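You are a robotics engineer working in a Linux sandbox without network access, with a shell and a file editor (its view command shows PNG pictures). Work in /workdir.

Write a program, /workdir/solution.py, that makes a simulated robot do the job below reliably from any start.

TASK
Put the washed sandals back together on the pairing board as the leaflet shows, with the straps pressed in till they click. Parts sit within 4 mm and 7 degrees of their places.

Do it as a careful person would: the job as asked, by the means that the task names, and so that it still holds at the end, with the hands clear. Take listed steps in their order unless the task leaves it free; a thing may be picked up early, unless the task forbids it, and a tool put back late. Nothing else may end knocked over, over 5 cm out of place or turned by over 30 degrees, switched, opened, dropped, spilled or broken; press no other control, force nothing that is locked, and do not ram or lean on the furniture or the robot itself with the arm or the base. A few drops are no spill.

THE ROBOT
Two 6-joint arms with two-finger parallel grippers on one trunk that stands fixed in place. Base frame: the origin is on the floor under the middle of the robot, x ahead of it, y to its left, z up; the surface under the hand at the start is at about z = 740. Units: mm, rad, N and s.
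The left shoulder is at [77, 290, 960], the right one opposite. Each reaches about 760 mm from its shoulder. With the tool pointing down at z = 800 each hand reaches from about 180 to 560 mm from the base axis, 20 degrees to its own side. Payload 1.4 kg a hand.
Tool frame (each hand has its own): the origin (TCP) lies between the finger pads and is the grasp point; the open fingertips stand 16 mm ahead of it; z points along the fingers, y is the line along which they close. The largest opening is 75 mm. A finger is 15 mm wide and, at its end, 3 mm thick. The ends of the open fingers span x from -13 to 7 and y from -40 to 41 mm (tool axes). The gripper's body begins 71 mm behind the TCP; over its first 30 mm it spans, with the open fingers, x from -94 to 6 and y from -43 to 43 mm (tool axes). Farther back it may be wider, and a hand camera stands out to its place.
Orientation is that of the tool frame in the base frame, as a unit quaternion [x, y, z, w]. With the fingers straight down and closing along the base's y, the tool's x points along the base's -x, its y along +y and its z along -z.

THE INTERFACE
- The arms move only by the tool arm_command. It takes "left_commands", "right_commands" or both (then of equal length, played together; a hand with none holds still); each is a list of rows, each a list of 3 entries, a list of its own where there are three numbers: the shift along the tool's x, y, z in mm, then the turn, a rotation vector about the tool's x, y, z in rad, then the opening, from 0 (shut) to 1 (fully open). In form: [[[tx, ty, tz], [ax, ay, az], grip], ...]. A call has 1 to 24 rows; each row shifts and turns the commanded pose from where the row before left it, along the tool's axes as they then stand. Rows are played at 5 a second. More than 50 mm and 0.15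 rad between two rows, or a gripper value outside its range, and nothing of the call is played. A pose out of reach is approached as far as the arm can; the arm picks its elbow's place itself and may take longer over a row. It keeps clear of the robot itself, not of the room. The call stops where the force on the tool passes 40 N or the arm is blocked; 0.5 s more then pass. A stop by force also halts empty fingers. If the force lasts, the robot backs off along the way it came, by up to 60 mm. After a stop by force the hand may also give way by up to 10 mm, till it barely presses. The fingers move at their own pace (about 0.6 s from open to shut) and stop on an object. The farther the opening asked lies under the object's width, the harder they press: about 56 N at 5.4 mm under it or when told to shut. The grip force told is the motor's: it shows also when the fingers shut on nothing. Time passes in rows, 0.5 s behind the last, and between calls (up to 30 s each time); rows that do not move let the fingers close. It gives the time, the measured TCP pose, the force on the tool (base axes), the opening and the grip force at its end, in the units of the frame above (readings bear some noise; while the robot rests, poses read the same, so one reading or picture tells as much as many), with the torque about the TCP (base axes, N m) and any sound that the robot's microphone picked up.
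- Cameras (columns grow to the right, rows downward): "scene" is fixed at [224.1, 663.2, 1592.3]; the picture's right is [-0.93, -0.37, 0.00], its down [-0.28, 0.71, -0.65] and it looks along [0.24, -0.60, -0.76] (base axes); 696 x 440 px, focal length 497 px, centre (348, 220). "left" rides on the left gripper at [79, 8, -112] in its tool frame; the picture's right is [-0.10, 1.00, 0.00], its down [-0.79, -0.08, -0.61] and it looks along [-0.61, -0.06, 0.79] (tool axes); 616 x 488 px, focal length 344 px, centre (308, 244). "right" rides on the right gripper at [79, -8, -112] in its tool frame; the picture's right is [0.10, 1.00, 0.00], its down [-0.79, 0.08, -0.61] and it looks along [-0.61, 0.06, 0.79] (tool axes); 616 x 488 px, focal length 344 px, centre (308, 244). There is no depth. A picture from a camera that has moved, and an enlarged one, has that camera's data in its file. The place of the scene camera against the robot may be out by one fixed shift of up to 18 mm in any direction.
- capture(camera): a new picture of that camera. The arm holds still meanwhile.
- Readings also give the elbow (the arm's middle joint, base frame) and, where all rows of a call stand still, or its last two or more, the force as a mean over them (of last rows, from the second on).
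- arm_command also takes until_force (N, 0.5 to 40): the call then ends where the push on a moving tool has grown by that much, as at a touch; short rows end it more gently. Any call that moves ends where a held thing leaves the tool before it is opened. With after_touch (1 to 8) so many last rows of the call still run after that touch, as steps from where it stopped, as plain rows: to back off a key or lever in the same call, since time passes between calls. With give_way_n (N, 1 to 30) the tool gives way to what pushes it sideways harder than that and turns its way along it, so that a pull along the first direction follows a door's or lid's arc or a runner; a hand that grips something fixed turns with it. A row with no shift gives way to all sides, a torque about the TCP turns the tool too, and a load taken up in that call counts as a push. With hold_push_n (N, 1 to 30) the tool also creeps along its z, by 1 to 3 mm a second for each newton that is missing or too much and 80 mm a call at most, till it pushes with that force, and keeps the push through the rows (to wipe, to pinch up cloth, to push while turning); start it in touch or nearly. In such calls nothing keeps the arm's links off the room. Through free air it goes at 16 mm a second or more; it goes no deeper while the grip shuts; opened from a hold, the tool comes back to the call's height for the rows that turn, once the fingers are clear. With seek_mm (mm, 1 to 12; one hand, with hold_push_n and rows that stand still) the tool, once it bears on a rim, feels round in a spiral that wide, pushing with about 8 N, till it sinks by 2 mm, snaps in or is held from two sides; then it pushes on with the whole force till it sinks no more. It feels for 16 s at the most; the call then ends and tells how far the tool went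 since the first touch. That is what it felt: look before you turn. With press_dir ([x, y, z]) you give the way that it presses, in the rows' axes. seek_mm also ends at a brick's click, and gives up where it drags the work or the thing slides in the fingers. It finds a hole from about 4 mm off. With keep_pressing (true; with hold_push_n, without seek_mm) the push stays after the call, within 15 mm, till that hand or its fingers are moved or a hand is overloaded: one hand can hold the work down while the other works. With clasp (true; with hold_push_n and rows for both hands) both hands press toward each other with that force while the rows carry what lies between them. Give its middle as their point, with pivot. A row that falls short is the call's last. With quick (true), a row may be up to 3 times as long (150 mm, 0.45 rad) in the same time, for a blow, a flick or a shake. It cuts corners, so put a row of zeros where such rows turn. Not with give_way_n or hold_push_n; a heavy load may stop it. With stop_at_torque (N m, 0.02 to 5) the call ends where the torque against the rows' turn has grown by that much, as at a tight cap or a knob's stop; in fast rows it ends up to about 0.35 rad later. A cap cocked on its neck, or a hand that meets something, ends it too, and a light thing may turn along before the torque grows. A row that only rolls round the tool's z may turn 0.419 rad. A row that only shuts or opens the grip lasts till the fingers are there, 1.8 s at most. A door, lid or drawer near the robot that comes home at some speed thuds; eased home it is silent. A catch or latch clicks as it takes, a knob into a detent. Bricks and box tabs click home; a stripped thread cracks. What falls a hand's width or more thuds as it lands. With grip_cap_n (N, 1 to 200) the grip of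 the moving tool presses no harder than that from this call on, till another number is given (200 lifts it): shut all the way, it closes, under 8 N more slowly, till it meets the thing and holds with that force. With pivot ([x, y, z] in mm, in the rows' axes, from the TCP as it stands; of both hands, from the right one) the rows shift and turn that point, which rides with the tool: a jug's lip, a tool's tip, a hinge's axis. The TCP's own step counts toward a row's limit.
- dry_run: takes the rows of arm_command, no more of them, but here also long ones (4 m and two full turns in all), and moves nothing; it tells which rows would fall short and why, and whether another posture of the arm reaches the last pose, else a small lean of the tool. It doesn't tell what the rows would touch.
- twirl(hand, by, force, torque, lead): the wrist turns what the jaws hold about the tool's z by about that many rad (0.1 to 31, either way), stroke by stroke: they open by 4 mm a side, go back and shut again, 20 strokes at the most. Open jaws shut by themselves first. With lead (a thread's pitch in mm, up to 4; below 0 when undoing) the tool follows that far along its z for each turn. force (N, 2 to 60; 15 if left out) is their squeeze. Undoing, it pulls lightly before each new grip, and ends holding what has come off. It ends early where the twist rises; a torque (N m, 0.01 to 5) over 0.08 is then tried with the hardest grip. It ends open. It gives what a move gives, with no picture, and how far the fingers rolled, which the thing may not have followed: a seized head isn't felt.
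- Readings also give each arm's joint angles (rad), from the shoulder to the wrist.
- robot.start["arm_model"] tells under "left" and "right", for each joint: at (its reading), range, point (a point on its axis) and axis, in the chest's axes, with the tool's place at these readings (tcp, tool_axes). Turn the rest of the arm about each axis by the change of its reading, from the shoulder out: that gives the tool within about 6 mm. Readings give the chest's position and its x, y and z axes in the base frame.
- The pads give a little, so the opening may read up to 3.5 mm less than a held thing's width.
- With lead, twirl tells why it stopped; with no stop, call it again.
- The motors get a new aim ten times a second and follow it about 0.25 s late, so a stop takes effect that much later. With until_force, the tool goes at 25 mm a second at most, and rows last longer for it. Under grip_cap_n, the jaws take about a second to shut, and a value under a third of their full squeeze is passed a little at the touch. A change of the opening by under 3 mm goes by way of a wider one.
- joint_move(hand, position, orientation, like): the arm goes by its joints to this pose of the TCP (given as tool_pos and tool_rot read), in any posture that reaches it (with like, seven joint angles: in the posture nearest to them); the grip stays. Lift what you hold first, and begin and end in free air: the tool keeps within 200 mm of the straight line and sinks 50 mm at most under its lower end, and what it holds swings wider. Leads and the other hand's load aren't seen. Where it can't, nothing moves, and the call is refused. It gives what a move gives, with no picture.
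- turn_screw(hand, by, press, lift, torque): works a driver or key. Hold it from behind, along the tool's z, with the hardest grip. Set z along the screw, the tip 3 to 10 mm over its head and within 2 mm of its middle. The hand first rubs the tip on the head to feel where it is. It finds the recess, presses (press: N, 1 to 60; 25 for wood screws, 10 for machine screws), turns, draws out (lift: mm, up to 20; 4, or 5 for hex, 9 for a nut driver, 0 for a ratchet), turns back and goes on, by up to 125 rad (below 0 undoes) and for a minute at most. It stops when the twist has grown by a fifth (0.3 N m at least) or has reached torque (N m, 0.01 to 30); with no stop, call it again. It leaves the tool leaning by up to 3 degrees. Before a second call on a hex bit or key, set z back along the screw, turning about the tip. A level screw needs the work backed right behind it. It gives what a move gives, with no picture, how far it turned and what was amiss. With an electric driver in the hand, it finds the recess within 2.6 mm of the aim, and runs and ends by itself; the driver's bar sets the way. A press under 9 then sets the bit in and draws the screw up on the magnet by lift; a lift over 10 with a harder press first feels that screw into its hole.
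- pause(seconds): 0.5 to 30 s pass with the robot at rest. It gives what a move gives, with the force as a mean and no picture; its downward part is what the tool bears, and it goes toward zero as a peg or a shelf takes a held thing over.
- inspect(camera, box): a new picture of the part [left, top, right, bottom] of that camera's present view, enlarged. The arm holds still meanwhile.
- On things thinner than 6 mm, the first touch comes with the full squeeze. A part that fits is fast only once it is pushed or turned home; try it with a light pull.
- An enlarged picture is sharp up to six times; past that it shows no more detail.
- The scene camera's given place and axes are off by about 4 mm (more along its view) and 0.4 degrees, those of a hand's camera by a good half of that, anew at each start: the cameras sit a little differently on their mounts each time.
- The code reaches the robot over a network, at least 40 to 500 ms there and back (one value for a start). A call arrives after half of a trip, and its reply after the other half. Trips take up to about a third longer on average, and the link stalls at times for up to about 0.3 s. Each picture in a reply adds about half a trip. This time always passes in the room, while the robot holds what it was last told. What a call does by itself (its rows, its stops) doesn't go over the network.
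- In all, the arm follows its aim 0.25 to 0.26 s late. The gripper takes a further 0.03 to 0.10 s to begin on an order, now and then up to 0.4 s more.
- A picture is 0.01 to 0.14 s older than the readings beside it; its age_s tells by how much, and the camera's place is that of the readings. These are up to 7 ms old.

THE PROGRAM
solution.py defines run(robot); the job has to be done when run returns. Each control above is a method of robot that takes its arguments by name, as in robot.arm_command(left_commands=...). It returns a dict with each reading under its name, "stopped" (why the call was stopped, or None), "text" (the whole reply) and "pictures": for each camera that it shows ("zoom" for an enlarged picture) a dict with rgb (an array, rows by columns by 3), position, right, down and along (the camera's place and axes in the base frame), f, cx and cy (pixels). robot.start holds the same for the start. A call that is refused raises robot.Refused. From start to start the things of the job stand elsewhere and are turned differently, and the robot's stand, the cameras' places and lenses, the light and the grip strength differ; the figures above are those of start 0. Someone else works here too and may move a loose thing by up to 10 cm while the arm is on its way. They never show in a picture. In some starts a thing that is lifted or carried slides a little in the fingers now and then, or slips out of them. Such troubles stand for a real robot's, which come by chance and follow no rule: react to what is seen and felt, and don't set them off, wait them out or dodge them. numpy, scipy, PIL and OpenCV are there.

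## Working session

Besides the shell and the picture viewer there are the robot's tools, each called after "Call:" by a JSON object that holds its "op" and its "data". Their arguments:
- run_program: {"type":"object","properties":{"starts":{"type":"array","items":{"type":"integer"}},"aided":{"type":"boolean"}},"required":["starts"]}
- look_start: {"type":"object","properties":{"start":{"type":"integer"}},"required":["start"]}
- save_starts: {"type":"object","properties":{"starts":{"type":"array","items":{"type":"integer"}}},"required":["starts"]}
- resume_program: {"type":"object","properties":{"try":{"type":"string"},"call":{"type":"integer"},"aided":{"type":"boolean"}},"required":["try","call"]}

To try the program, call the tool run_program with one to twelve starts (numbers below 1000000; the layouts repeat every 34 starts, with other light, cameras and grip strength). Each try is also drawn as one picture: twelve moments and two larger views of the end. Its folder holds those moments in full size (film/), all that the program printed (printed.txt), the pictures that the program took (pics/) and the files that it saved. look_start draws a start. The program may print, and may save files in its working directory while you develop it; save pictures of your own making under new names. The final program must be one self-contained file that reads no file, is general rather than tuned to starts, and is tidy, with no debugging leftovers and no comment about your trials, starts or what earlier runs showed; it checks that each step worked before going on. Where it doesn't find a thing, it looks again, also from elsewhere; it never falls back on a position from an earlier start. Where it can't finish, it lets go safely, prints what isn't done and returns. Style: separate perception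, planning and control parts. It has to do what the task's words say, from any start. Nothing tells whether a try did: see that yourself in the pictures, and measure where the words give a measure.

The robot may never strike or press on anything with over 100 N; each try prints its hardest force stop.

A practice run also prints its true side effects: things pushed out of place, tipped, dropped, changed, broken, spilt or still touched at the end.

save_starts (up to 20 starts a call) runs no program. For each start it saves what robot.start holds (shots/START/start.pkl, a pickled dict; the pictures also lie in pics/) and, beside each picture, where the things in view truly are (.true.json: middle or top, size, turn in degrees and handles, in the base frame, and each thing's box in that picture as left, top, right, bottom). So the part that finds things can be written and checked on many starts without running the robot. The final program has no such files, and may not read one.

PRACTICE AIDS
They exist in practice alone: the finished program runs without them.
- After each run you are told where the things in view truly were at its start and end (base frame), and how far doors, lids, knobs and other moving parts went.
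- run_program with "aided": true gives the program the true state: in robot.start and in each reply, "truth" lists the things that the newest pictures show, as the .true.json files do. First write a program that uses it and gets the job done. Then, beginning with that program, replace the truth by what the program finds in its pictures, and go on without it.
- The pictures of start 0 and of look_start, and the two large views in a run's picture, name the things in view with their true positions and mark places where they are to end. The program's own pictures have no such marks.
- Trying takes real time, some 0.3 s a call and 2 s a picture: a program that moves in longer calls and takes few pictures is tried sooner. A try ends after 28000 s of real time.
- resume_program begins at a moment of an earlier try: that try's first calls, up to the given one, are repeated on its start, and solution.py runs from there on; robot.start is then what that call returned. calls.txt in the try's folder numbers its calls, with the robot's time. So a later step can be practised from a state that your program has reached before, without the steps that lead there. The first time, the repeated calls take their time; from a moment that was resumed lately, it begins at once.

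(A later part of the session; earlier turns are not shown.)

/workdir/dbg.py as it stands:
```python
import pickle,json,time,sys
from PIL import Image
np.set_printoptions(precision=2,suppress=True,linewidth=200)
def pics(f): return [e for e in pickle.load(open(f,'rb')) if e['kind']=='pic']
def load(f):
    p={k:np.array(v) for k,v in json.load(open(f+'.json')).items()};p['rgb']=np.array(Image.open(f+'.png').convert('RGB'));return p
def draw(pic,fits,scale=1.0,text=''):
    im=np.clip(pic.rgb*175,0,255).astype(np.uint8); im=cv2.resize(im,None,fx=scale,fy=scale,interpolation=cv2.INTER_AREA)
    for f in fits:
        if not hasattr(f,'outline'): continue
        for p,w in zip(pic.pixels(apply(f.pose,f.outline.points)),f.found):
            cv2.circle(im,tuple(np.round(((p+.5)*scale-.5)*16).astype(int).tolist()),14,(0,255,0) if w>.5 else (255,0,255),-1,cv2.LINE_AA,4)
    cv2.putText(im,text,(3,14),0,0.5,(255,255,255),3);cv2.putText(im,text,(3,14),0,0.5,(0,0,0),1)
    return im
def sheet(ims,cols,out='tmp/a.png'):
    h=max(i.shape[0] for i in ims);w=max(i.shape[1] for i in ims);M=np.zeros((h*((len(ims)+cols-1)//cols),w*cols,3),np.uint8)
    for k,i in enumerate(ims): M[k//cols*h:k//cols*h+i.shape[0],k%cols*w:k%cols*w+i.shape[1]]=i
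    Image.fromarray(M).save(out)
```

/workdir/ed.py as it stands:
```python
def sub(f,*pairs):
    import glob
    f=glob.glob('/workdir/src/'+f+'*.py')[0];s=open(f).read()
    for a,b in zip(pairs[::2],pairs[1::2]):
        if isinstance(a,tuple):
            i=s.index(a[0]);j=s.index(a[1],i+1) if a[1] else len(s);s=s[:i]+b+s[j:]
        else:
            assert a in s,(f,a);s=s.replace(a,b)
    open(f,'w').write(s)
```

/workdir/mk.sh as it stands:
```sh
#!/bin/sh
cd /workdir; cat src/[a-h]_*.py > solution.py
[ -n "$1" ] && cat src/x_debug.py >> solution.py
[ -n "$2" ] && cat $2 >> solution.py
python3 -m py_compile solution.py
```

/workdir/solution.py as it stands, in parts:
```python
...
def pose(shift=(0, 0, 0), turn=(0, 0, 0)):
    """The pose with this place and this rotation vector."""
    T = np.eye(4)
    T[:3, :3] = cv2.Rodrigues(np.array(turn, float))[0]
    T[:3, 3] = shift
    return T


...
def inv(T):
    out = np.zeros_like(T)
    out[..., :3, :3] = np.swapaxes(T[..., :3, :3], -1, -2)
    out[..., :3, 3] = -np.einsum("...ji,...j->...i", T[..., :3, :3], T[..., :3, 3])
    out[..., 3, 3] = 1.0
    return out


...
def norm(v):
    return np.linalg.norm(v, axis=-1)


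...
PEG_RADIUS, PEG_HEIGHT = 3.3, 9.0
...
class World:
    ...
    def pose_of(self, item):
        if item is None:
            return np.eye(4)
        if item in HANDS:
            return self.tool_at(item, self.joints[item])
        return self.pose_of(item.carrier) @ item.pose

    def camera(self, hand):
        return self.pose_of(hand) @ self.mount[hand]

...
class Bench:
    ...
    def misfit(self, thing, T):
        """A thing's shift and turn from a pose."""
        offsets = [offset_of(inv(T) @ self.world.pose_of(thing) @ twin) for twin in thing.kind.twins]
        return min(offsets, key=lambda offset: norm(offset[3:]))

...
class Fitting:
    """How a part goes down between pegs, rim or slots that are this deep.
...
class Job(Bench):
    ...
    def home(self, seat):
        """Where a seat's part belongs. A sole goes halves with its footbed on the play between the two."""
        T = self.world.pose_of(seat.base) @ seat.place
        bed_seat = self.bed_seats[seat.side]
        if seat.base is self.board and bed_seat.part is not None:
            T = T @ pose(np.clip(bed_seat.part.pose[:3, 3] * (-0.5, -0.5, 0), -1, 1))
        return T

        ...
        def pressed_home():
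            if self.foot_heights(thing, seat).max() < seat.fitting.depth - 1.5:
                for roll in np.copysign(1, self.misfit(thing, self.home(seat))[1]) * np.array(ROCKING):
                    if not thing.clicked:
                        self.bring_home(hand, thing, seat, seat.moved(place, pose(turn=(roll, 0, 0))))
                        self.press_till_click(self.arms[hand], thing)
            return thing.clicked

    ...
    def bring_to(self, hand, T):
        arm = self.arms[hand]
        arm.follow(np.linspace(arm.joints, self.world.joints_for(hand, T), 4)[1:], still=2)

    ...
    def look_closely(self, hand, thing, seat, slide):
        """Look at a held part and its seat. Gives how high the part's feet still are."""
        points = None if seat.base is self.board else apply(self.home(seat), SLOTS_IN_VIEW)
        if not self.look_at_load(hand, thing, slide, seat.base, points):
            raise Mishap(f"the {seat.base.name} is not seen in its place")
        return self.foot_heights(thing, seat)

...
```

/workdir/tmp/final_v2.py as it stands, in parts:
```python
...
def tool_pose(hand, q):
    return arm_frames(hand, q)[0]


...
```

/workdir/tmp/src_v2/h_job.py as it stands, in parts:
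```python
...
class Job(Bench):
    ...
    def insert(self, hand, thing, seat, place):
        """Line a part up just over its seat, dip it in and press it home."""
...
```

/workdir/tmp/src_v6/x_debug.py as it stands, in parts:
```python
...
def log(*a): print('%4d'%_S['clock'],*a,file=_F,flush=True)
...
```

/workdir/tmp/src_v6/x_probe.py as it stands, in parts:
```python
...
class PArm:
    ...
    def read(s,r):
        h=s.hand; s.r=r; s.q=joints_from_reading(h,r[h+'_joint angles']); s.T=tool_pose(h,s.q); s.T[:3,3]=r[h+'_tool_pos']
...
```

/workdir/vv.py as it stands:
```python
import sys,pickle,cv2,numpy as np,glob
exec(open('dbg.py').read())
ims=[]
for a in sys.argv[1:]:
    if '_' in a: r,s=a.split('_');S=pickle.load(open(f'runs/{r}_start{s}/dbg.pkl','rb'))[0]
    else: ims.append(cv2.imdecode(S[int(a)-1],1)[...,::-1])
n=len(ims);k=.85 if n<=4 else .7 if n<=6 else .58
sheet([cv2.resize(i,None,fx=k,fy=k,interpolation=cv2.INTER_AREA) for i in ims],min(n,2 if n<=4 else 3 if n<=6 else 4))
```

```bash
cd /workdir && awk '$1>536 && $1<552' runs/034_start220/moves.txt | cut -c1-125; cat > tmp/tr2.py <<'E'
import pickle,sys
T=pickle.load(open('runs/'+sys.argv[1].replace('_','_start')+'/dbg.pkl','rb'))[2]
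for n in map(int,sys.argv[4:]):
    t=T[n];t=t['things'] if isinstance(t,dict) else t
    print(n,*[(x['name'][:9],x['centre'],x.get('yaw')) for x in t if (sys.argv[2] in x['name'] and x['centre'][2]>790.5) or sys.argv[3] in x['name']])
E
python3 tmp/tr2.py 034_214 instep "right sandal" 102 105 108 111 114 116 118 120 128; python3 tmp/tr2.py 033_209 instep "right sandal" 122 124 127 131 135; python3 vv.py 034_214 105 111 114 128
```

```text
536.7 r             dip_in>line_up>swoop [ -8  28   4  -8  18 -12] xyz [ 538.9 -106.8  833.8] d [ -2.5  -1.7 -13. ] F [-1  1 
538.7 r           press_strap>dip_in>dip [ -7  29   4  -2  16 -12] xyz [ 537.5 -107.1  823.3] d [ -4.4  -2.1 -13.6] F [-1  0 
540.5 r       bring_home>bring_to>follow [ -7  25   6 -13  15 -15] xyz [ 538.1 -107.5  820.7] d [ -2.2  -1.9 -12.4] F [1 0 2]
542.0 r _home>press_till_click>push_down [ -5  48  15  -2 -18  -8] xyz [ 537.5 -108.5  818.7] d [ -9.9  -7.7 -28.2] F [-1  0 
543.1 r ssed_home>press_till_click>relax [-3 -1 -1  0  0 -6] xyz [ 537.9 -107.7  820.2] d [ 0.7 -1.3  0.9] F [-1  0  0] elb 1
544.9 r    centre_sandal>bring_to>follow [  2  23 -17   4  -9   6] xyz [ 537.5 -106.1  819.7] d [ 0.8 -0.3 -7.5] F [-6 -2  0]
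546.7 r    centre_sandal>bring_to>follow [  7  29 -28  13  -9   6] xyz [ 537.4 -105.8  819.6] d [ 0.2  2.1 -7.6] F [-6 -3  0]
548.5 r    centre_sandal>bring_to>follow [  7  25 -17   3  -8   6] xyz [ 537.8 -105.7  820. ] d [-0.1  2.1 -8.2] F [-7 -2  0]
550.3 r    centre_sandal>bring_to>follow [  7  31 -30  13  -7   6] xyz [ 537.8 -105.6  820.1] d [ 0.2  2.3 -7.9] F [-6 -2  0]
551.5 r            put_in>withdraw>relax [ 0 -2 -1 -2  3 -4] xyz [ 538.2 -106.7  821.1] d [0.6 0.6 1.3] F [2 1 0] elb 0.97 ro
102 ('right san', [508.0, -9.0, 760.0], 0.0) ('red inste', [491.0, -11.0, 800.0], 179.0)
105 ('right san', [508.0, -9.0, 760.0], 0.0) ('red inste', [491.0, -11.0, 800.0], 179.0)
108 ('right san', [508.0, -9.0, 760.0], 0.0) ('red inste', [490.0, -11.0, 800.0], 179.0)
111 ('right san', [508.0, -9.0, 760.0], 0.0) ('red inste', [490.0, -11.0, 800.0], 179.0)
114 ('right san', [508.0, -9.0, 760.0], 0.0) ('red inste', [491.0, -11.0, 800.0], 179.0)
116 ('right san', [508.0, -9.0, 760.0], 0.0) ('red inste', [489.0, -10.0, 800.0], 178.0)
118 ('right san', [508.0, -9.0, 760.0], 0.0) ('red inste', [491.0, -9.0, 800.0], 179.0)
120 ('right san', [508.0, -9.0, 760.0], 0.0) ('red inste', [490.0, -13.0, 800.0], 179.0)
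128 ('right san', [508.0, -9.0, 760.0], 0.0) ('red inste', [489.0, -10.0, 794.0], 180.0)
122 ('right san', [558.0, -58.0, 760.0], 0.0) ('red inste', [541.0, -60.0, 800.0], 179.0)
124 ('right san', [558.0, -58.0, 760.0], 0.0) ('red inste', [540.0, -60.0, 800.0], 179.0)
127 ('right san', [558.0, -58.0, 760.0], 0.0) ('red inste', [541.0, -59.0, 800.0], 179.0)
131 ('right san', [559.0, -58.0, 760.0], 1.0) ('red inste', [541.0, -61.0, 800.0], 180.0)
135 ('right san', [559.0, -58.0, 760.0], 1.0) ('red inste', [541.0, -60.0, 800.0], -180.0)
```

View /workdir/tmp/a.png

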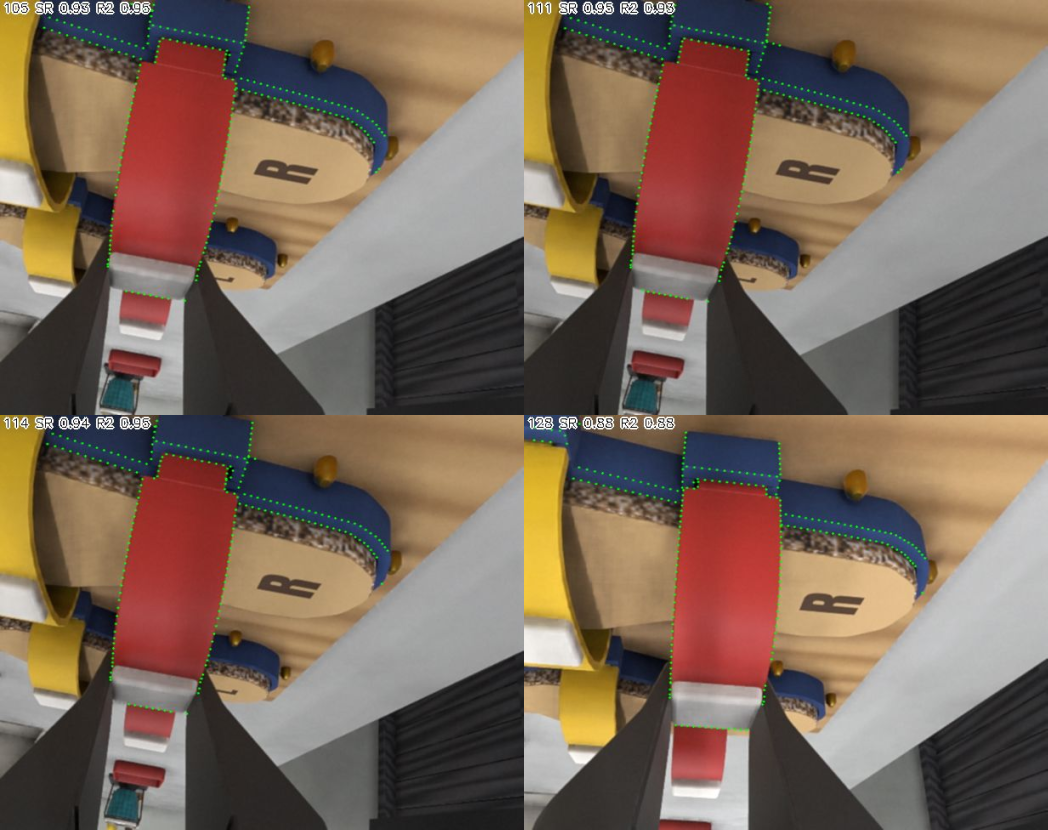

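```bash
cd /workdir && cat > tmp/bias.py <<'E'
import pickle,glob,re,numpy as np,sys
sys.path.insert(0,'tmp')
import final_v2 as S
np.set_printoptions(precision=1,suppress=True,linewidth=160)
rows=[];first=[]
for d in sorted(sum([glob.glob('runs/%s*'%a) for a in ('025','026','028','030','033','034')],[])):
    try: _,states,T=pickle.load(open(d+'/dbg.pkl','rb'))
    except Exception: continue
    cur=None
    for l in open(d+'/log.txt'):
        m=re.search(r'PICK (\w+) (\w+) .*lean (\S+) cant (\S+)',l)
        if m: cur=m.groups();k=0
        m=re.search(r'p(\d+) dip_in \[(.*)\] feet (\S+)\.\.(\S+)',l)
        if m and cur[0][0] in 'YR':
            n=int(m[1]);e=np.array(m[2].split(),float);t=T.get(n)
            if not t: continue
            t=t['things'] if isinstance(t,dict) else t
            red=cur[0][0]=='R';z0=790 if red else 782
            st=[x for x in t if ('instep' if red else 'toe') in x['name'] and x['centre'][2]>z0+.5]
            so=[x for x in t if 'sandal sole' in x['name']]
            if not st or not so: continue
            c=np.array(st[0]['centre']);s=min(so,key=lambda x:abs(x['centre'][1]-c[1]))
            dx=-18 if red else 41
            tr=c-s['centre']-(dx,dx*np.radians(s['yaw']),z0-760)
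            if abs(tr[1])>9: continue
            q=states[n-1];h=q['hand'];blk=q['errors'][:12] if h=='left' else q['errors'][12:]
            cam=(S.tool_pose(h,q['joints'][h]+blk.reshape(2,6).sum(0))@q['mount'][h])[:3,3]
            sg=np.sign(cam[1]-c[1]);v=cam-np.array([c[0],c[1]+sg*35,768]);ratio=abs(v[1])/v[2]
            err=tr-e[:3];k+=1
            rows.append((red,ratio,err[0],err[1]*sg,err[2],tr[2],float(m[3]),k,int(d[-3:].lstrip('tar'))))
R=np.array(rows);print(len(R))
for red in 0,1:
  for lo,hi in (0,.5),(.5,.8),(.8,1.1),(1.1,1.4),(1.4,9):
    A=R[(R[:,0]==red)&(R[:,1]>lo)&(R[:,1]<=hi)&(R[:,7]==1)]
    if len(A): print(red,lo,hi,len(A),'mean',A[:,2:5].mean(0),'sd',A[:,2:5].std(0),'blocked',(A[:,5]>8.5).sum())
print(R[(R[:,5]>8.5)&(R[:,7]<=1)])
E
python3 tmp/bias.py
```

```text
220
0 0 0.5 27 mean [-0.1  0.1  0.4] sd [0.7 0.5 0.6] blocked 1
0 0.5 0.8 4 mean [-0.1  0.7  0. ] sd [0.5 0.3 0.8] blocked 0
0 0.8 1.1 26 mean [-0.3  0.6 -0. ] sd [0.8 0.6 0.4] blocked 0
0 1.1 1.4 28 mean [-0.4  0.5  0. ] sd [0.6 0.6 0.7] blocked 1
0 1.4 9 3 mean [-0.3  0.4 -0.8] sd [0.7 0.2 1.2] blocked 0
1 0 0.5 16 mean [-0.1  0.6 -0. ] sd [0.4 0.5 0.4] blocked 1
1 0.5 0.8 24 mean [0.  0.5 0.2] sd [0.6 0.5 0.3] blocked 0
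1 0.8 1.1 34 mean [0.1 0.7 0.7] sd [0.5 0.7 0.7] blocked 13
1 1.1 1.4 7 mean [0.3 1.6 0.7] sd [0.5 0.8 0.8] blocked 3
1 1.4 9 3 mean [-0.2  0.8 -1.7] sd [0.1 0.3 3. ] blocked 0
[[  1.    0.3   0.    0.    0.7   9.    7.9   1.   61. ]
 [  1.    0.9   0.5   0.4   0.1   9.    8.8   1.   89. ]
 [  1.    1.2   0.    1.1   0.2  10.    9.8   1.   65. ]
 [  1.    0.8   0.    0.2   1.3   9.    7.3   1.  118. ]
 [  0.    1.2  -2.2   1.3   1.1  10.    8.1   1.  137. ]
 [  1.    0.8  -0.2   1.    0.6  10.    9.    1.  141. ]
 [  1.    0.9   0.5   0.3   1.2  10.    8.4   1.  143. ]
 [  1.    1.4   1.2   3.    1.9  10.    7.9   1.  143. ]
 [  1.    1.    0.1   0.9   0.2  10.    9.7   1.  150. ]
 [  1.    1.2   0.6   1.4   1.5  10.    8.3   1.  156. ]
 [  1.    0.9   0.    1.4   1.1  10.    8.6   1.  158. ]
 [  1.    0.9   0.1   2.1   2.3  10.    7.4   1.  165. ]
 [  1.    0.8   0.1   2.4   0.8  10.    9.1   1.  209. ]
 [  1.    0.8   0.2   2.1   0.5  10.    9.2   1.  214. ]
 [  0.    0.   -0.2  -0.4   0.9   9.    8.1   1.  215. ]
 [  1.    1.   -0.3   1.3   1.7  10.    7.7   1.  215. ]
 [  1.    0.8   0.8   1.1   1.3   9.    7.3   1.  217. ]
 [  1.    0.9   0.2   0.3   0.5   9.    8.5   1.  217. ]
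 [  1.    0.9   0.    1.5   1.9   9.    6.8   1.  221. ]]
```

```bash
cd /workdir && f=$(grep -l "sssDPDbPDsssDPDbPDsDPDbPD" runs/034*/log.txt); echo $f; s=$(echo $f | sed 's/.*start\([0-9]*\).*/\1/'); python3 - $s <<'E'
import pickle,re,sys
d='runs/034_start'+sys.argv[1];T=pickle.load(open(d+'/dbg.pkl','rb'))[2];on=0
for l in open(d+'/log.txt'):
    if ' PICK ' in l:
        on=l.split()[2]=='BR' and 'final 1' in l
    if on and ('PICK' in l or 'in hand' in l or 'SLID' in l): print(l.strip()[:100])
    m=re.search(r'p(\d+) (dip_in|pressed_in) (.*)',l)
    if m and on:
        t=T[int(m[1])];t=t['things'] if isinstance(t,dict) else t
        g={x['name']:x for x in t};b,s=g['right cork footbed'],g['right sandal sole']
        print(m[1],m[2][0],re.sub(' +',' ',m[3]),'true',[int(p-q) for p,q in zip(b['centre'],s['centre'])],b['yaw']-s['yaw'],s['centre'][2])
E
```

```text
runs/034_start223/log.txt
277 PICK BR right cost 0.8 final 1 at -21 lean 25 cant 0 tw 0 from 474,72,-0 to 504,-167,-1
306   in hand [-0.4  0.   2.2  0.   0.1 -0. ] width 46.6 reaches 3
65 d [-0.1 -0.6 3.3 0.2 -1.4 -0. ] feet 1.2..5.5 true [0, 0, 12] 0.0 760.0
66 p [-0.1 -0.6 3.2 0.3 -1.3 -0. ] feet 1.2..5.4 true [0, 0, 12] 0.0 760.0
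67 p [ 2.8 0.4 3.2 0.1 -1.2 -0. ] feet 1.3..5.2 true [3, 1, 12] 0.0 760.0
71 d [-0.5 -0.2 3.3 -0.1 -1.2 0.2] feet 1.4..5.1 true [0, 0, 12] 0.0 760.0
72 p [-0.5 -0.2 3.2 -0. -1.1 0.2] feet 1.4..5.0 true [0, 0, 12] 0.0 760.0
73 p [ 2. 1. 3. 0.2 -1. 0.1] feet 1.4..4.7 true [2, 2, 12] 0.0 760.0
75 d [-0.8 0.5 3.1 -0. -1.2 0. ] feet 1.2..5.1 true [0, 0, 12] 0.0 760.0
76 p [-0.8 0.5 2.9 0.1 -1.2 0. ] feet 1.0..4.9 true [0, 0, 12] 0.0 760.0
77 p [ 1.8 0.9 2.8 0.3 -1. 0.1] feet 1.2..4.4 true [2, 1, 12] 0.0 760.0
79 d [-1. -0.6 2.9 -0. -1.2 0.1] feet 1.0..4.8 true [-1, 0, 12] 0.0 760.0
80 p [-0.9 -0.6 2.8 0.1 -1.1 0.1] feet 1.0..4.7 true [-1, -1, 12] 0.0 760.0
81 p [ 2.3 0.8 2.8 0.1 -1.3 0.1] feet 0.8..4.9 true [2, 0, 12] 0.0 760.0
85 d [ 0.5 0. 2.8 -0.2 -1.3 0.1] feet 0.7..4.8 true [0, 0, 12] 0.0 760.0
86 p [ 0.5 0.1 2.7 0. -1.3 0.1] feet 0.7..4.7 true [0, 0, 12] 0.0 760.0
87 p [ 1.8 0.8 2.5 0.2 -1.1 0.1] feet 0.7..4.3 true [2, 1, 11] 0.0 760.0
89 d [-1.2 -0.6 2.7 -0. -1.4 -0. ] feet 0.5..5.0 true [-1, -1, 12] 0.0 760.0
90 p [-1.2 -0.6 2.5 0.3 -1.3 -0. ] feet 0.4..4.6 true [-1, -1, 12] 0.0 760.0
91 p [ 1.9 0.8 2.3 0.4 -1.2 0.1] feet 0.4..4.3 true [2, 1, 11] 0.0 760.0
93 d [-0.2 0.9 2.4 -0. -1.1 0.3] feet 0.6..4.2 true [0, 1, 11] 0.0 760.0
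94 p [-0.2 0.9 2.4 -0. -1.1 0.3] feet 0.5..4.2 true [0, 1, 11] 0.0 760.0
```

```bash
cd /workdir && cp -r src tmp/src_v7 && cat > tmp/e3.py <<'E'
from ed import sub
sub('h_', '''# After each miss, a part is aimed this far aside from where its seat is seen.
ASIDE = [(0, 0), (0, 0), (0, 0.9), (0, -0.9), (0.8, 0), (-0.8, 0), (0, 1.8), (0, -1.8)]
''','''# From miss to miss, a part is aimed this far aside from where its seat is seen. For a strap y counts away from
# the camera, the way in which a picture tells least.
FOOTBED_AIMS = np.array([(0, 0), (0, 0), (0, 0.9), (0, -0.9), (0.8, 0), (-0.8, 0), (0, 1.8), (0, -1.8)])
STRAP_AIMS = np.array([(0, 0.5), (0, 1.2), (0, 2.0), (0, 0), (-0.8, 1.3), (0.8, 1.3), (0, 2.8), (0, -1.0)])
# From pull to pull at a sandal: how far off the middle it may stay, and by what share of that the hand goes beyond.
CENTRING = [(1.7, 0.0), (1.8, 0.5), (2.0, 0.9), (2.2, 0.9), (2.4, 0.0)]
''',
'Fitting(PEG_HEIGHT, pose((0, 0, 1.5)),','Fitting(PEG_HEIGHT, pose((0.5, 0, 1.5)),',
'''            return self.look_closely(hand, thing, seat, 0.7).max() < seat.fitting.depth - 0.8

        for aside in ASIDE:
''','''            depths = seat.fitting.depth - self.look_closely(hand, thing, seat, 0.7)
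            toe_clear = self.misfit(thing, self.home(seat))[0] < 0.6
            return depths.min() > 0.8 or (toe_clear and depths.mean() > 1.6)

        for aside in FOOTBED_AIMS:
''',
'''        for aside in ASIDE:
            if pressed_home():
''','''        away = -np.copysign(1, (inv(self.home(seat)) @ self.world.camera(hand))[1, 3])
        for aside in STRAP_AIMS * (1, away):
            if pressed_home():
''',
'''        for attempt in range(4):
            picture = self.picture(hand)
''','''        for slack, beyond in CENTRING:
            picture = self.picture(hand)
''',
'''            if norm(off[:, :2]).max() < 1.7 + 0.2 * attempt and off[:, 2].max() < 3:
                return
            self.bring_to(hand, self.home(seat) @ inv(world.pose_of(sole)) @ world.pose_of(hand))
''','''            if norm(off[:, :2]).max() < slack and off[:, 2].max() < 3.5:
                return
            goal = self.home(seat) @ pose((*-beyond * off.mean(0)[:2].clip(-3, 3), 1.3))
            self.bring_to(hand, goal @ inv(world.pose_of(sole)) @ world.pose_of(hand))
''')
E
PYTHONPATH=. python3 tmp/e3.py && ./mk.sh dbg && python3 -c "import ast;ast.parse(open('solution.py').read())" && grep -c ASIDE solution.py
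```

```text
0
```

Call:
{"op": "run_program", "data": {"starts": [224,225,226,227,228,229,230,231,232,233,214,220], "aided": true}}

```text
start 224: the program ran to its end; ended at 569 s after 282 calls; force stops 0; side effects: none; picture: runs/035_start224/film.png
truly, at the start (base frame, mm): left sandal sole middle [393.0, 330.0, 748.0], turned 146.0 degrees; left cork footbed middle [472.0, -302.0, 747.0], turned -171.0 degrees; right sandal sole middle [424.0, -111.0, 748.0], turned -13.0 degrees; right cork footbed middle [469.0, 528.0, 747.0], turned 17.0 degrees; red instep strap middle [550.0, 309.0, 772.0], turned -31.0 degrees; yellow toe strap middle [279.0, -69.0, 764.0], turned 9.0 degrees; steel sieve middle [345.0, -535.0, 748.0], turned -90.0 degrees; red drain bung middle [442.0, -535.0, 760.0], turned -90.0 degrees; red scrap tray middle [440.0, 750.0, 752.0], turned -90.0 degrees; wooden draining board middle [490.0, -535.0, 748.0], turned -90.0 degrees; blue roller brush middle [523.0, -535.0, 771.0], turned -90.0 degrees; leaflet middle [668.0, -540.0, 883.0], turned -90.0 degrees; leaflet middle [669.0, 750.0, 883.0], turned -90.0 degrees
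truly, at the end (base frame, mm): left sandal sole middle [459.0, 156.0, 760.0], turned 0.0 degrees; left cork footbed middle [458.0, 156.0, 769.0], turned 0.0 degrees; right sandal sole middle [457.0, 41.0, 760.0], turned 0.0 degrees; right cork footbed middle [458.0, 42.0, 769.0], turned 0.0 degrees; yellow toe strap middle [500.0, 156.0, 782.0], turned 180.0 degrees; red instep strap middle [441.0, 156.0, 790.0], turned -180.0 degrees; yellow toe strap middle [498.0, 40.0, 782.0], turned -1.0 degrees; red instep strap middle [439.0, 41.0, 790.0], turned 179.0 degrees; steel sieve middle [345.0, -535.0, 748.0], turned -90.0 degrees; red drain bung middle [442.0, -535.0, 760.0], turned -90.0 degrees; wooden draining board middle [490.0, -535.0, 748.0], turned -90.0 degrees; blue roller brush middle [523.0, -535.0, 771.0], turned -90.0 degrees; red scrap tray middle [440.0, 750.0, 752.0], turned -90.0 degrees; leaflet middle [668.0, -540.0, 883.0], turned -90.0 degrees
Both sandals are together.

start 225: the program ran to its end; ended at 599 s after 287 calls; force stops 0; side effects: none; picture: runs/035_start225/film.png
truly, at the start (base frame, mm): left sandal sole middle [458.0, 173.0, 748.0], turned 8.0 degrees; left cork footbed middle [438.0, -521.0, 747.0], turned 150.0 degrees; right sandal sole middle [469.0, -299.0, 748.0], turned 89.0 degrees; right cork footbed middle [490.0, 385.0, 747.0], turned 20.0 degrees; yellow toe strap middle [357.0, -13.0, 764.0], turned -4.0 degrees; red instep strap middle [690.0, 290.0, 772.0], turned -24.0 degrees; yellow toe strap middle [348.0, -306.0, 764.0], turned -176.0 degrees; red instep strap middle [642.0, -362.0, 772.0], turned 178.0 degrees; leaflet middle [719.0, -64.0, 883.0], turned -90.0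 degrees
truly, at the end (base frame, mm): left sandal sole middle [509.0, 8.0, 760.0], turned 0.0 degrees; left cork footbed middle [508.0, 7.0, 769.0], turned 0.0 degrees; right sandal sole middle [509.0, -109.0, 760.0], turned 0.0 degrees; right cork footbed middle [509.0, -108.0, 769.0], turned 0.0 degrees; yellow toe strap middle [550.0, 7.0, 782.0], turned -1.0 degrees; red instep strap middle [491.0, 8.0, 790.0], turned 0.0 degrees; yellow toe strap middle [550.0, -109.0, 782.0], turned 0.0 degrees; red instep strap middle [491.0, -109.0, 790.0], turned 0.0 degrees; steel sieve middle [395.0, -685.0, 748.0], turned -90.0 degrees; red scrap tray middle [490.0, 600.0, 752.0], turned -90.0 degrees; red drain bung middle [492.0, -685.0, 760.0], turned -90.0 degrees; wooden draining board middle [540.0, -685.0, 748.0], turned -90.0 degrees; blue roller brush middle [573.0, -685.0, 771.0], turned -90.0 degrees
Both sandals are together.

start 226: the program ran to its end; ended at 726 s after 388 calls; force stops 0; side effects: none; picture: runs/035_start226/film.png
truly, at the start (base frame, mm): left sandal sole middle [546.0, 137.0, 748.0], turned 3.0 degrees; left cork footbed middle [544.0, -470.0, 747.0], turned -172.0 degrees; right sandal sole middle [546.0, -300.0, 748.0], turned 176.0 degrees; right cork footbed middle [546.0, 344.0, 747.0], turned 110.0 degrees; yellow toe strap middle [383.0, 216.0, 764.0], turned 145.0 degrees; red instep strap middle [703.0, 230.0, 772.0], turned 155.0 degrees; yellow toe strap middle [380.0, -142.0, 764.0], turned 175.0 degrees; red instep strap middle [374.0, -290.0, 772.0], turned -149.0 degrees; red scrap tray middle [540.0, 550.0, 752.0], turned -90.0 degrees; steel sieve middle [445.0, -735.0, 748.0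], turned -90.0 degrees
truly, at the end (base frame, mm): left sandal sole middle [558.0, -43.0, 760.0], turned 0.0 degrees; left cork footbed middle [557.0, -43.0, 769.0], turned 0.0 degrees; right sandal sole middle [559.0, -157.0, 760.0], turned 0.0 degrees; right cork footbed middle [559.0, -157.0, 769.0], turned -1.0 degrees; yellow toe strap middle [598.0, -43.0, 782.0], turned 0.0 degrees; red instep strap middle [539.0, -43.0, 790.0], turned -180.0 degrees; yellow toe strap middle [600.0, -157.0, 782.0], turned 0.0 degrees; red instep strap middle [541.0, -157.0, 790.0], turned -179.0 degrees; red scrap tray middle [540.0, 550.0, 752.0], turned -90.0 degrees; steel sieve middle [445.0, -735.0, 748.0], turned -90.0 degrees; red drain bung middle [542.0, -735.0, 760.0], turned -90.0 degrees
left footbed: it is not between the fingers
Both sandals are together.

start 227: the program ran to its end; ended at 604 s after 277 calls; force stops 0; side effects: none; picture: runs/035_start227/film.png
truly, at the start (base frame, mm): left sandal sole middle [548.0, 266.0, 748.0], turned -14.0 degrees; left cork footbed middle [442.0, -390.0, 747.0], turned 98.0 degrees; right sandal sole middle [454.0, -176.0, 748.0], turned 0.0 degrees; right cork footbed middle [465.0, 441.0, 747.0], turned 29.0 degrees; yellow toe strap middle [393.0, 81.0, 764.0], turned 160.0 degrees; red instep strap middle [624.0, 452.0, 772.0], turned -80.0 degrees; yellow toe strap middle [415.0, -50.0, 764.0], turned -11.0 degrees; red instep strap middle [639.0, -337.0, 772.0], turned 123.0 degrees
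truly, at the end (base frame, mm): left sandal sole middle [558.0, 109.0, 760.0], turned 0.0 degrees; left cork footbed middle [558.0, 109.0, 769.0], turned 1.0 degrees; right sandal sole middle [560.0, -7.0, 760.0], turned 0.0 degrees; right cork footbed middle [560.0, -7.0, 769.0], turned 0.0 degrees; yellow toe strap middle [599.0, 109.0, 782.0], turned -180.0 degrees; red instep strap middle [540.0, 109.0, 790.0], turned -180.0 degrees; yellow toe strap middle [601.0, -7.0, 782.0], turned 0.0 degrees; red instep strap middle [542.0, -7.0, 790.0], turned 179.0 degrees; steel sieve middle [445.0, -585.0, 748.0], turned -90.0 degrees; red drain bung middle [542.0, -585.0, 760.0], turned -90.0 degrees; wooden draining board middle [590.0, -585.0, 748.0], turned -90.0 degrees; red scrap tray middle [540.0, 700.0, 752.0], turned -90.0 degrees; blue roller brush middle [623.0, -585.0, 771.0], turned -90.0 degrees
Both sandals are together.

start 228: the program ran to its end; ended at 604 s after 314 calls; force stops 0; side effects: none; picture: runs/035_start228/film.png
truly, at the start (base frame, mm): left sandal sole middle [480.0, 219.0, 748.0], turned -12.0 degrees; left cork footbed middle [429.0, -423.0, 747.0], turned 161.0 degrees; right sandal sole middle [522.0, -240.0, 748.0], turned 161.0 degrees; right cork footbed middle [450.0, 441.0, 747.0], turned 48.0 degrees; yellow toe strap middle [341.0, -80.0, 764.0], turned 12.0 degrees; red instep strap middle [598.0, 358.0, 772.0], turned 167.0 degrees; yellow toe strap middle [336.0, -214.0, 764.0], turned 22.0 degrees; red instep strap middle [667.0, -329.0, 772.0], turned -13.0 degrees; red scrap tray middle [490.0, 650.0, 752.0], turned -90.0 degrees
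truly, at the end (base frame, mm): left sandal sole middle [509.0, 58.0, 760.0], turned 0.0 degrees; left cork footbed middle [509.0, 58.0, 769.0], turned 0.0 degrees; right sandal sole middle [509.0, -60.0, 760.0], turned 0.0 degrees; right cork footbed middle [508.0, -60.0, 769.0], turned 0.0 degrees; yellow toe strap middle [549.0, 58.0, 782.0], turned 1.0 degrees; red instep strap middle [490.0, 58.0, 790.0], turned 0.0 degrees; yellow toe strap middle [549.0, -60.0, 782.0], turned 180.0 degrees; red instep strap middle [490.0, -60.0, 790.0], turned 0.0 degrees; steel sieve middle [395.0, -635.0, 748.0], turned -90.0 degrees; red drain bung middle [492.0, -635.0, 760.0], turned -90.0 degrees; red scrap tray middle [490.0, 650.0, 752.0], turned -90.0 degrees; wooden draining board middle [540.0, -635.0, 748.0], turned -90.0 degrees; blue roller brush middle [573.0, -635.0, 771.0], turned -90.0 degrees
right footbed: the left arm did not get there: stopped in row 11 (left hand): the held thing left the tool; the commanded pose is now the measured one
Both sandals are together.

start 229: the program ran to its end; ended at 546 s after 272 calls; force stops 0; side effects: none; picture: runs/035_start229/film.png
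truly, at the start (base frame, mm): left sandal sole middle [495.0, 290.0, 748.0], turned -95.0 degrees; left cork footbed middle [440.0, -463.0, 747.0], turned 33.0 degrees; right sandal sole middle [430.0, -275.0, 748.0], turned 0.0 degrees; right cork footbed middle [312.0, 352.0, 747.0], turned -107.0 degrees; yellow toe strap middle [517.0, -197.0, 764.0], turned 97.0 degrees; red instep strap middle [333.0, 193.0, 772.0], turned 53.0 degrees; yellow toe strap middle [283.0, -96.0, 764.0], turned -29.0 degrees; red instep strap middle [287.0, -246.0, 772.0], turned 24.0 degrees; leaflet middle [668.0, -41.0, 883.0], turned -88.0 degrees
truly, at the end (base frame, mm): left sandal sole middle [458.0, 7.0, 760.0], turned 0.0 degrees; left cork footbed middle [458.0, 6.0, 769.0], turned 0.0 degrees; right sandal sole middle [458.0, -108.0, 760.0], turned 0.0 degrees; right cork footbed middle [459.0, -107.0, 769.0], turned 0.0 degrees; yellow toe strap middle [499.0, -108.0, 782.0], turned 180.0 degrees; red instep strap middle [440.0, 7.0, 790.0], turned 0.0 degrees; yellow toe strap middle [499.0, 7.0, 782.0], turned 0.0 degrees; red instep strap middle [440.0, -108.0, 790.0], turned -1.0 degrees; red scrap tray middle [440.0, 600.0, 752.0], turned -90.0 degrees; steel sieve middle [345.0, -685.0, 748.0], turned -90.0 degrees; red drain bung middle [442.0, -685.0, 760.0], turned -90.0 degrees; wooden draining board middle [490.0, -685.0, 748.0], turned -90.0 degrees; blue roller brush middle [523.0, -685.0, 771.0], turned -90.0 degrees; leaflet middle [669.0, 600.0, 883.0], turned -90.0 degrees
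left footbed: the right arm did not get there: stopped in row 9 (right hand): the held thing left the tool; the commanded pose is now the measured one
Both sandals are together.

start 230: the program ran to its end; ended at 487 s after 262 calls; force stops 0; side effects: none; picture: runs/035_start230/film.png
truly, at the start (base frame, mm): left sandal sole middle [491.0, 211.0, 748.0], turned -6.0 degrees; left cork footbed middle [450.0, -404.0, 747.0], turned 27.0 degrees; right sandal sole middle [498.0, -202.0, 748.0], turned -27.0 degrees; right cork footbed middle [456.0, 423.0, 747.0], turned 110.0 degrees; yellow toe strap middle [345.0, 195.0, 764.0], turned 171.0 degrees; red instep strap middle [726.0, 294.0, 772.0], turned -61.0 degrees; yellow toe strap middle [338.0, -61.0, 764.0], turned -22.0 degrees; red instep strap middle [730.0, -343.0, 772.0], turned -68.0 degrees; leaflet middle [719.0, 0.0, 883.0], turned -90.0 degrees
truly, at the end (base frame, mm): left sandal sole middle [508.0, 59.0, 760.0], turned 0.0 degrees; left cork footbed middle [508.0, 58.0, 769.0], turned 0.0 degrees; right sandal sole middle [507.0, -58.0, 760.0], turned 0.0 degrees; right cork footbed middle [507.0, -57.0, 769.0], turned -1.0 degrees; yellow toe strap middle [549.0, 59.0, 782.0], turned 180.0 degrees; red instep strap middle [490.0, 59.0, 790.0], turned -179.0 degrees; yellow toe strap middle [548.0, -58.0, 782.0], turned 0.0 degrees; red instep strap middle [489.0, -58.0, 790.0], turned -1.0 degrees; steel sieve middle [395.0, -635.0, 748.0], turned -90.0 degrees; red drain bung middle [492.0, -635.0, 760.0], turned -90.0 degrees; red scrap tray middle [490.0, 650.0, 752.0], turned -90.0 degrees; wooden draining board middle [540.0, -635.0, 748.0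], turned -90.0 degrees; blue roller brush middle [573.0, -635.0, 771.0], turned -90.0 degrees
Both sandals are together.

start 231: the program ran to its end; ended at 637 s after 294 calls; force stops 0; side effects: none; picture: runs/035_start231/film.png
truly, at the start (base frame, mm): left sandal sole middle [430.0, 275.0, 748.0], turned 0.0 degrees; left cork footbed middle [364.0, -368.0, 747.0], turned -154.0 degrees; right sandal sole middle [445.0, -168.0, 748.0], turned -16.0 degrees; right cork footbed middle [426.0, 481.0, 747.0], turned -91.0 degrees; yellow toe strap middle [297.0, 83.0, 764.0], turned 46.0 degrees; red instep strap middle [277.0, 235.0, 772.0], turned -136.0 degrees; yellow toe strap middle [301.0, -55.0, 764.0], turned 8.0 degrees; red instep strap middle [510.0, -299.0, 772.0], turned -18.0 degrees; leaflet middle [670.0, 64.0, 883.0], turned -90.0 degrees
truly, at the end (base frame, mm): left sandal sole middle [459.0, 107.0, 760.0], turned 0.0 degrees; left cork footbed middle [459.0, 108.0, 769.0], turned 0.0 degrees; right sandal sole middle [459.0, -8.0, 760.0], turned 0.0 degrees; right cork footbed middle [460.0, -7.0, 769.0], turned 0.0 degrees; yellow toe strap middle [499.0, 107.0, 782.0], turned 0.0 degrees; red instep strap middle [440.0, 107.0, 790.0], turned 180.0 degrees; yellow toe strap middle [500.0, -8.0, 782.0], turned 0.0 degrees; red instep strap middle [441.0, -8.0, 790.0], turned -1.0 degrees; steel sieve middle [345.0, -585.0, 748.0], turned -90.0 degrees; red drain bung middle [442.0, -585.0, 760.0], turned -90.0 degrees; wooden draining board middle [490.0, -585.0, 748.0], turned -90.0 degrees; blue roller brush middle [523.0, -585.0, 771.0], turned -90.0 degrees; red scrap tray middle [440.0, 700.0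, 752.0], turned -90.0 degrees; leaflet middle [669.0, -590.0, 883.0], turned -90.0 degrees
left footbed: the right arm did not get there: stopped in row 11 (right hand): the held thing left the tool; the commanded pose is now the measured one
left footbed: it is not where it was seen before
Both sandals are together.

start 232: the program ran to its end; ended at 510 s after 270 calls; force stops 0; side effects: none; picture: runs/035_start232/film.png
truly, at the start (base frame, mm): left sandal sole middle [511.0, 249.0, 748.0], turned -167.0 degrees; left cork footbed middle [532.0, -435.0, 747.0], turned 16.0 degrees; right sandal sole middle [552.0, -212.0, 748.0], turned 98.0 degrees; right cork footbed middle [517.0, 366.0, 747.0], turned 0.0 degrees; yellow toe strap middle [399.0, 103.0, 764.0], turned 166.0 degrees; red instep strap middle [567.0, 478.0, 772.0], turned 63.0 degrees; yellow toe strap middle [403.0, -159.0, 764.0], turned -116.0 degrees; red instep strap middle [416.0, -311.0, 772.0], turned 81.0 degrees; steel sieve middle [445.0, -585.0, 748.0], turned -90.0 degrees; red drain bung middle [542.0, -585.0, 760.0], turned -90.0 degrees; wooden draining board middle [590.0, -585.0, 748.0], turned -90.0 degrees
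truly, at the end (base frame, mm): left sandal sole middle [559.0, 108.0, 760.0], turned 0.0 degrees; left cork footbed middle [559.0, 107.0, 769.0], turned 0.0 degrees; right sandal sole middle [558.0, -9.0, 760.0], turned 0.0 degrees; right cork footbed middle [557.0, -9.0, 769.0], turned 0.0 degrees; yellow toe strap middle [600.0, 108.0, 782.0], turned 0.0 degrees; red instep strap middle [541.0, 108.0, 790.0], turned 0.0 degrees; yellow toe strap middle [599.0, -9.0, 782.0], turned 1.0 degrees; red instep strap middle [540.0, -9.0, 790.0], turned 180.0 degrees; steel sieve middle [445.0, -585.0, 748.0], turned -90.0 degrees; red drain bung middle [542.0, -585.0, 760.0], turned -90.0 degrees; wooden draining board middle [590.0, -585.0, 748.0], turned -90.0 degrees; blue roller brush middle [623.0, -585.0, 771.0], turned -90.0 degrees; red scrap tray middle [540.0, 700.0, 752.0], turned -90.0 degrees
Both sandals are together.

start 233: the program ran to its end; ended at 653 s after 324 calls; force stops 0; side effects: none; picture: runs/035_start233/film.png
truly, at the start (base frame, mm): left sandal sole middle [498.0, 270.0, 748.0], turned -3.0 degrees; left cork footbed middle [501.0, -379.0, 747.0], turned 112.0 degrees; right sandal sole middle [475.0, -154.0, 748.0], turned -7.0 degrees; right cork footbed middle [531.0, 418.0, 747.0], turned -149.0 degrees; yellow toe strap middle [380.0, 97.0, 764.0], turned 8.0 degrees; red instep strap middle [643.0, 246.0, 772.0], turned -154.0 degrees; yellow toe strap middle [390.0, -11.0, 764.0], turned -10.0 degrees; red instep strap middle [744.0, -289.0, 772.0], turned 55.0 degrees; red scrap tray middle [540.0, 700.0, 752.0], turned -90.0 degrees
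truly, at the end (base frame, mm): left sandal sole middle [558.0, 107.0, 760.0], turned 0.0 degrees; left cork footbed middle [558.0, 107.0, 769.0], turned 0.0 degrees; right sandal sole middle [559.0, -7.0, 760.0], turned 0.0 degrees; right cork footbed middle [559.0, -7.0, 769.0], turned 0.0 degrees; yellow toe strap middle [599.0, 107.0, 782.0], turned 0.0 degrees; red instep strap middle [540.0, 107.0, 790.0], turned -179.0 degrees; yellow toe strap middle [599.0, -7.0, 782.0], turned 1.0 degrees; red instep strap middle [540.0, -8.0, 790.0], turned 180.0 degrees; steel sieve middle [445.0, -585.0, 748.0], turned -90.0 degrees; red drain bung middle [542.0, -585.0, 760.0], turned -90.0 degrees; wooden draining board middle [590.0, -585.0, 748.0], turned -90.0 degrees; blue roller brush middle [623.0, -585.0, 771.0], turned -90.0 degrees
Both sandals are together.

start 214: the program ran to its end; ended at 673 s after 287 calls; force stops 0; side effects: none; picture: runs/035_start214/film.png
truly, at the start (base frame, mm): left sandal sole middle [411.0, 275.0, 748.0], turned 175.0 degrees; left cork footbed middle [457.0, -391.0, 747.0], turned 98.0 degrees; right sandal sole middle [392.0, -175.0, 748.0], turned -25.0 degrees; right cork footbed middle [421.0, 406.0, 747.0], turned 177.0 degrees; yellow toe strap middle [378.0, 113.0, 765.0], turned 4.0 degrees; red instep strap middle [658.0, 367.0, 772.0], turned 67.0 degrees; yellow toe strap middle [344.0, -48.0, 764.0], turned -101.0 degrees; red instep strap middle [616.0, -256.0, 772.0], turned 155.0 degrees; leaflet middle [719.0, 57.0, 883.0], turned -91.0 degrees
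truly, at the end (base frame, mm): left sandal sole middle [508.0, 108.0, 760.0], turned -1.0 degrees; left cork footbed middle [508.0, 108.0, 769.0], turned -1.0 degrees; right sandal sole middle [509.0, -8.0, 760.0], turned 0.0 degrees; right cork footbed middle [510.0, -7.0, 769.0], turned 0.0 degrees; yellow toe strap middle [549.0, 107.0, 782.0], turned 179.0 degrees; red instep strap middle [490.0, 108.0, 790.0], turned 0.0 degrees; yellow toe strap middle [550.0, -8.0, 782.0], turned 1.0 degrees; red instep strap middle [491.0, -8.0, 790.0], turned 180.0 degrees; steel sieve middle [395.0, -585.0, 748.0], turned -90.0 degrees; red drain bung middle [492.0, -585.0, 760.0], turned -90.0 degrees; wooden draining board middle [540.0, -585.0, 748.0], turned -90.0 degrees; blue roller brush middle [573.0, -585.0, 771.0], turned -90.0 degrees; red scrap tray middle [490.0, 700.0, 752.0], turned -90.0 degrees
Both sandals are together.

start 220: the program ran to its end; ended at 493 s after 270 calls; force stops 0; side effects: none; picture: runs/035_start220/film.png
truly, at the start (base frame, mm): left sandal sole middle [568.0, 165.0, 748.0], turned -3.0 degrees; left cork footbed middle [499.0, -436.0, 747.0], turned 2.0 degrees; right sandal sole middle [578.0, -252.0, 748.0], turned -166.0 degrees; right cork footbed middle [579.0, 277.0, 747.0], turned 0.0 degrees; yellow toe strap middle [405.0, 70.0, 764.0], turned -143.0 degrees; red instep strap middle [428.0, 410.0, 772.0], turned -151.0 degrees; yellow toe strap middle [385.0, -111.0, 764.0], turned 21.0 degrees; red instep strap middle [409.0, -205.0, 772.0], turned -85.0 degrees; red scrap tray middle [540.0, 600.0, 752.0], turned -90.0 degrees
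truly, at the end (base frame, mm): left sandal sole middle [559.0, 7.0, 760.0], turned 0.0 degrees; left cork footbed middle [560.0, 6.0, 769.0], turned 0.0 degrees; right sandal sole middle [559.0, -108.0, 760.0], turned 0.0 degrees; right cork footbed middle [558.0, -107.0, 769.0], turned 0.0 degrees; yellow toe strap middle [600.0, 7.0, 782.0], turned 180.0 degrees; red instep strap middle [541.0, 7.0, 790.0], turned 180.0 degrees; yellow toe strap middle [600.0, -108.0, 782.0], turned -180.0 degrees; red instep strap middle [541.0, -108.0, 790.0], turned -180.0 degrees; steel sieve middle [445.0, -685.0, 748.0], turned -90.0 degrees; red scrap tray middle [540.0, 600.0, 752.0], turned -90.0 degrees; red drain bung middle [542.0, -685.0, 760.0], turned -90.0 degrees
Both sandals are together.
```

```bash
cd /workdir && grep -h "PUT_IN" runs/035*/log.txt | awk '{print substr($3,1,1),$5}' | sed 's/s//g' | sort | uniq -c | awk '{printf "%s %s:%s | ",$2,$3,$1}'; echo; grep -E "SITS NOT|TOLD" runs/035*/log.txt | grep -v "heard: snap'\]$" | cut -c6-150; ./mk.sh; awk 'length>125' solution.py | wc -l; python3 - <<'E'
import ast,re,collections
src=open('solution.py').read();t=ast.parse(src)
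names=[n.name for n in ast.walk(t) if isinstance(n,(ast.FunctionDef,ast.ClassDef))]+[x.id for n in t.body if isinstance(n,ast.Assign) for g in n.targets for x in ast.walk(g) if isinstance(x,ast.Name)]
c=collections.Counter(re.findall(r'\w+',src));print('unused',[n for n in names if c[n]<2]);print(re.findall(r'(?i).*\b(?:truth|trial|debug|start \d|earlier run).*',src));print(src.count('print('))
E
head -8 solution.py; md5sum solution.py; cp solution.py tmp/final_v3.py; cp -r src tmp/src_v8
```

```text
B DPD:24 | R DDbP/bb:1 | R Db/:2 | R DbP/:15 | R DbP/b:1 | R DbP/bb:1 | R DbP/bbbb:1 | R DbPPP/:1 | R DbPPPbP/b:1 | R DbPPPbPP/b:1 | S D:19 | S DD:4 | S DDD:1 | Y DDDDbPP/:1 | Y DDb/:2 | Y DDbP/:1 | Y DDbP/b:1 | Y DDbPP/:2 | Y Db/:2 | Y DbP/:11 | Y DbP/b:3 | Y DbPPPbP/bb:1 | 
035_start228/log.txt: 284 TOLD left stopped in row 11 (left hand): the held thing left the tool; the commanded pose is now the measured one ['sto
035_start229/log.txt: 145 TOLD right stopped in row 9 (right hand): the held thing left the tool; the commanded pose is now the measured one ['st
035_start231/log.txt: 158 TOLD right stopped in row 11 (right hand): the held thing left the tool; the commanded pose is now the measured one ['s
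0
unused []
['        trials = []', '                        trials.append((fit.share * area ** 0.5 - 1.5 * (spread[2] > 0), fit, thing, T, spread))', '        if not trials:', '        _, fit, thing, T, spread = max(trials, key=lambda trial: trial[0])']
4
"""Puts a pair of sandals together on the pairing board: soles, footbeds, toe straps, instep straps.

Perception lays the parts' known shapes onto the hand cameras' pictures. Planning chooses an arm, a grasp and a
way for each part. Control lines the part up by sight, lets it sink into its seat and presses straps till they click.
"""

import re
from collections import namedtuple
a7b4941abf662b2827e31cab174cda5d  solution.py
```

```bash
cd /workdir && for r in 030 034; do grep -h "PUT_IN [YR]" runs/$r*/log.txt | awk '{print substr($3,1,1),$5}' | sed 's/s//g; s/\/.*//' | sort | uniq -c | awk '{printf "%s %s:%s | ",$2,$3,$1}'; echo; done; sed "s/('025','026','028','030','033','034')/('035',)/; s/float(m\[3\]),k/tr[1]*sg,k/; s/^print(R\[.*/print(R[R[:,5]>7.5])/" tmp/bias.py > tmp/bias2.py; python3 tmp/bias2.py; grep -E "PUT_IN Y.*D.*D" runs/035*/log.txt | cut -c6-70
```

```text
R DDDDDDDbP:1 | R DDDbP:1 | R DDDbPP:1 | R DDbP:1 | R DDbPP:1 | R DDbPPPbPPPbPPPDDb:1 | R Db:2 | R DbP:10 | R DbPP:4 | R DbPPPbPPPbP:1 | R DbPPPbPPPbPPPDDDDDDbP:1 | Y DDDbPPP:1 | Y DDbP:1 | Y DbP:12 | Y DbPP:6 | Y DbPPP:2 | Y DbPPPbPP:1 | Y DbPPPbPPPbPP:1 | Y DbPPPbPPPbPPPDbPPPbPPPbPPPDbPPPbPPPbPPPDDbPPPbPPPbPPPDDbPPPbPPPbPPPD:1 | 
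R DDDDDDDD:1 | R DDbP:1 | R DDbPPP:1 | R Db:1 | R DbP:16 | R DbPP:5 | Y DbP:18 | Y DbPP:5 | Y DbPPPbP:1 | 
58
0 0 0.5 9 mean [-0.4  0.1  0.3] sd [0.4 0.5 0.6] blocked 0
0 0.5 0.8 2 mean [ 0.6  0.3 -0.6] sd [0.  0.2 0.1] blocked 0
0 0.8 1.1 7 mean [-0.1 -0.   0.3] sd [0.6 0.5 0.5] blocked 3
0 1.1 1.4 6 mean [-0.4  0.4  0.2] sd [0.3 0.6 0.5] blocked 3
1 0 0.5 7 mean [0.3 0.4 0. ] sd [0.4 0.4 0.5] blocked 0
1 0.5 0.8 4 mean [-0.2  0.7  0.3] sd [0.4 0.1 0.1] blocked 0
1 0.8 1.1 11 mean [0.1 0.7 0.4] sd [0.4 0.6 0.5] blocked 0
1 1.4 9 2 mean [0.5 1.4 1. ] sd [0.5 0.  0.3] blocked 1
[[  0.    1.2   0.1   0.8   1.1  11.   -1.    1.  220. ]
 [  0.    0.2  -0.5  -0.5   0.6   8.   -1.    1.  225. ]
 [  0.    1.1   0.    0.5   0.2   9.    1.    1.  226. ]
 [  0.    1.3  -0.4  -0.2   0.1   9.    0.3   1.  227. ]
 [  0.    1.3   0.    0.3   0.6  13.   -1.7   2.  227. ]
 [  0.    1.3   0.2   0.6   0.   10.   -1.7   3.  227. ]
 [  0.    1.3  -0.1   0.4   0.3   8.    0.3   4.  227. ]
 [  1.    0.8   0.8   0.1   0.6   8.    0.    1.  227. ]
 [  0.    1.   -0.3   0.4   0.3   9.    0.    1.  229. ]
 [  0.    1.1  -0.3   0.6   1.    9.    0.    1.  230. ]
 [  0.    0.9   0.7  -0.   -0.7   8.   -0.    1.  230. ]
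 [  1.    1.4   0.    1.3   1.3  10.    1.    1.  230. ]
 [  0.    1.1  -0.6   0.2   0.4   8.   -0.    1.  232. ]
 [  0.    1.1  -0.7  -1.1   0.9   9.   -1.7   1.  233. ]
 [  0.    1.2  -0.4  -0.3   0.1   8.   -0.    1.  233. ]]
035_start220/log.txt: 339 PUT_IN Y2 True sssssDssDbPP/ [-0. -0.  
035_start226/log.txt: 498 PUT_IN Y2 True sssssDsssssDbP/b [ 0. -0
035_start227/log.txt: 453 PUT_IN Y1 True sDsDsDssDbPP/ [-0.  0.  
035_start229/log.txt: 353 PUT_IN Y1 True ssDssDb/ [ 0. -0.  0. -0
035_start230/log.txt: 266 PUT_IN Y1 True ssDsDbPP/ [ 0. -0.  0. -
035_start230/log.txt: 337 PUT_IN Y2 True sssDssDb/ [ 0. -0. -0.  
035_start233/log.txt: 410 PUT_IN Y2 True sssDsssDbP/ [ 0.  0.  0.
```

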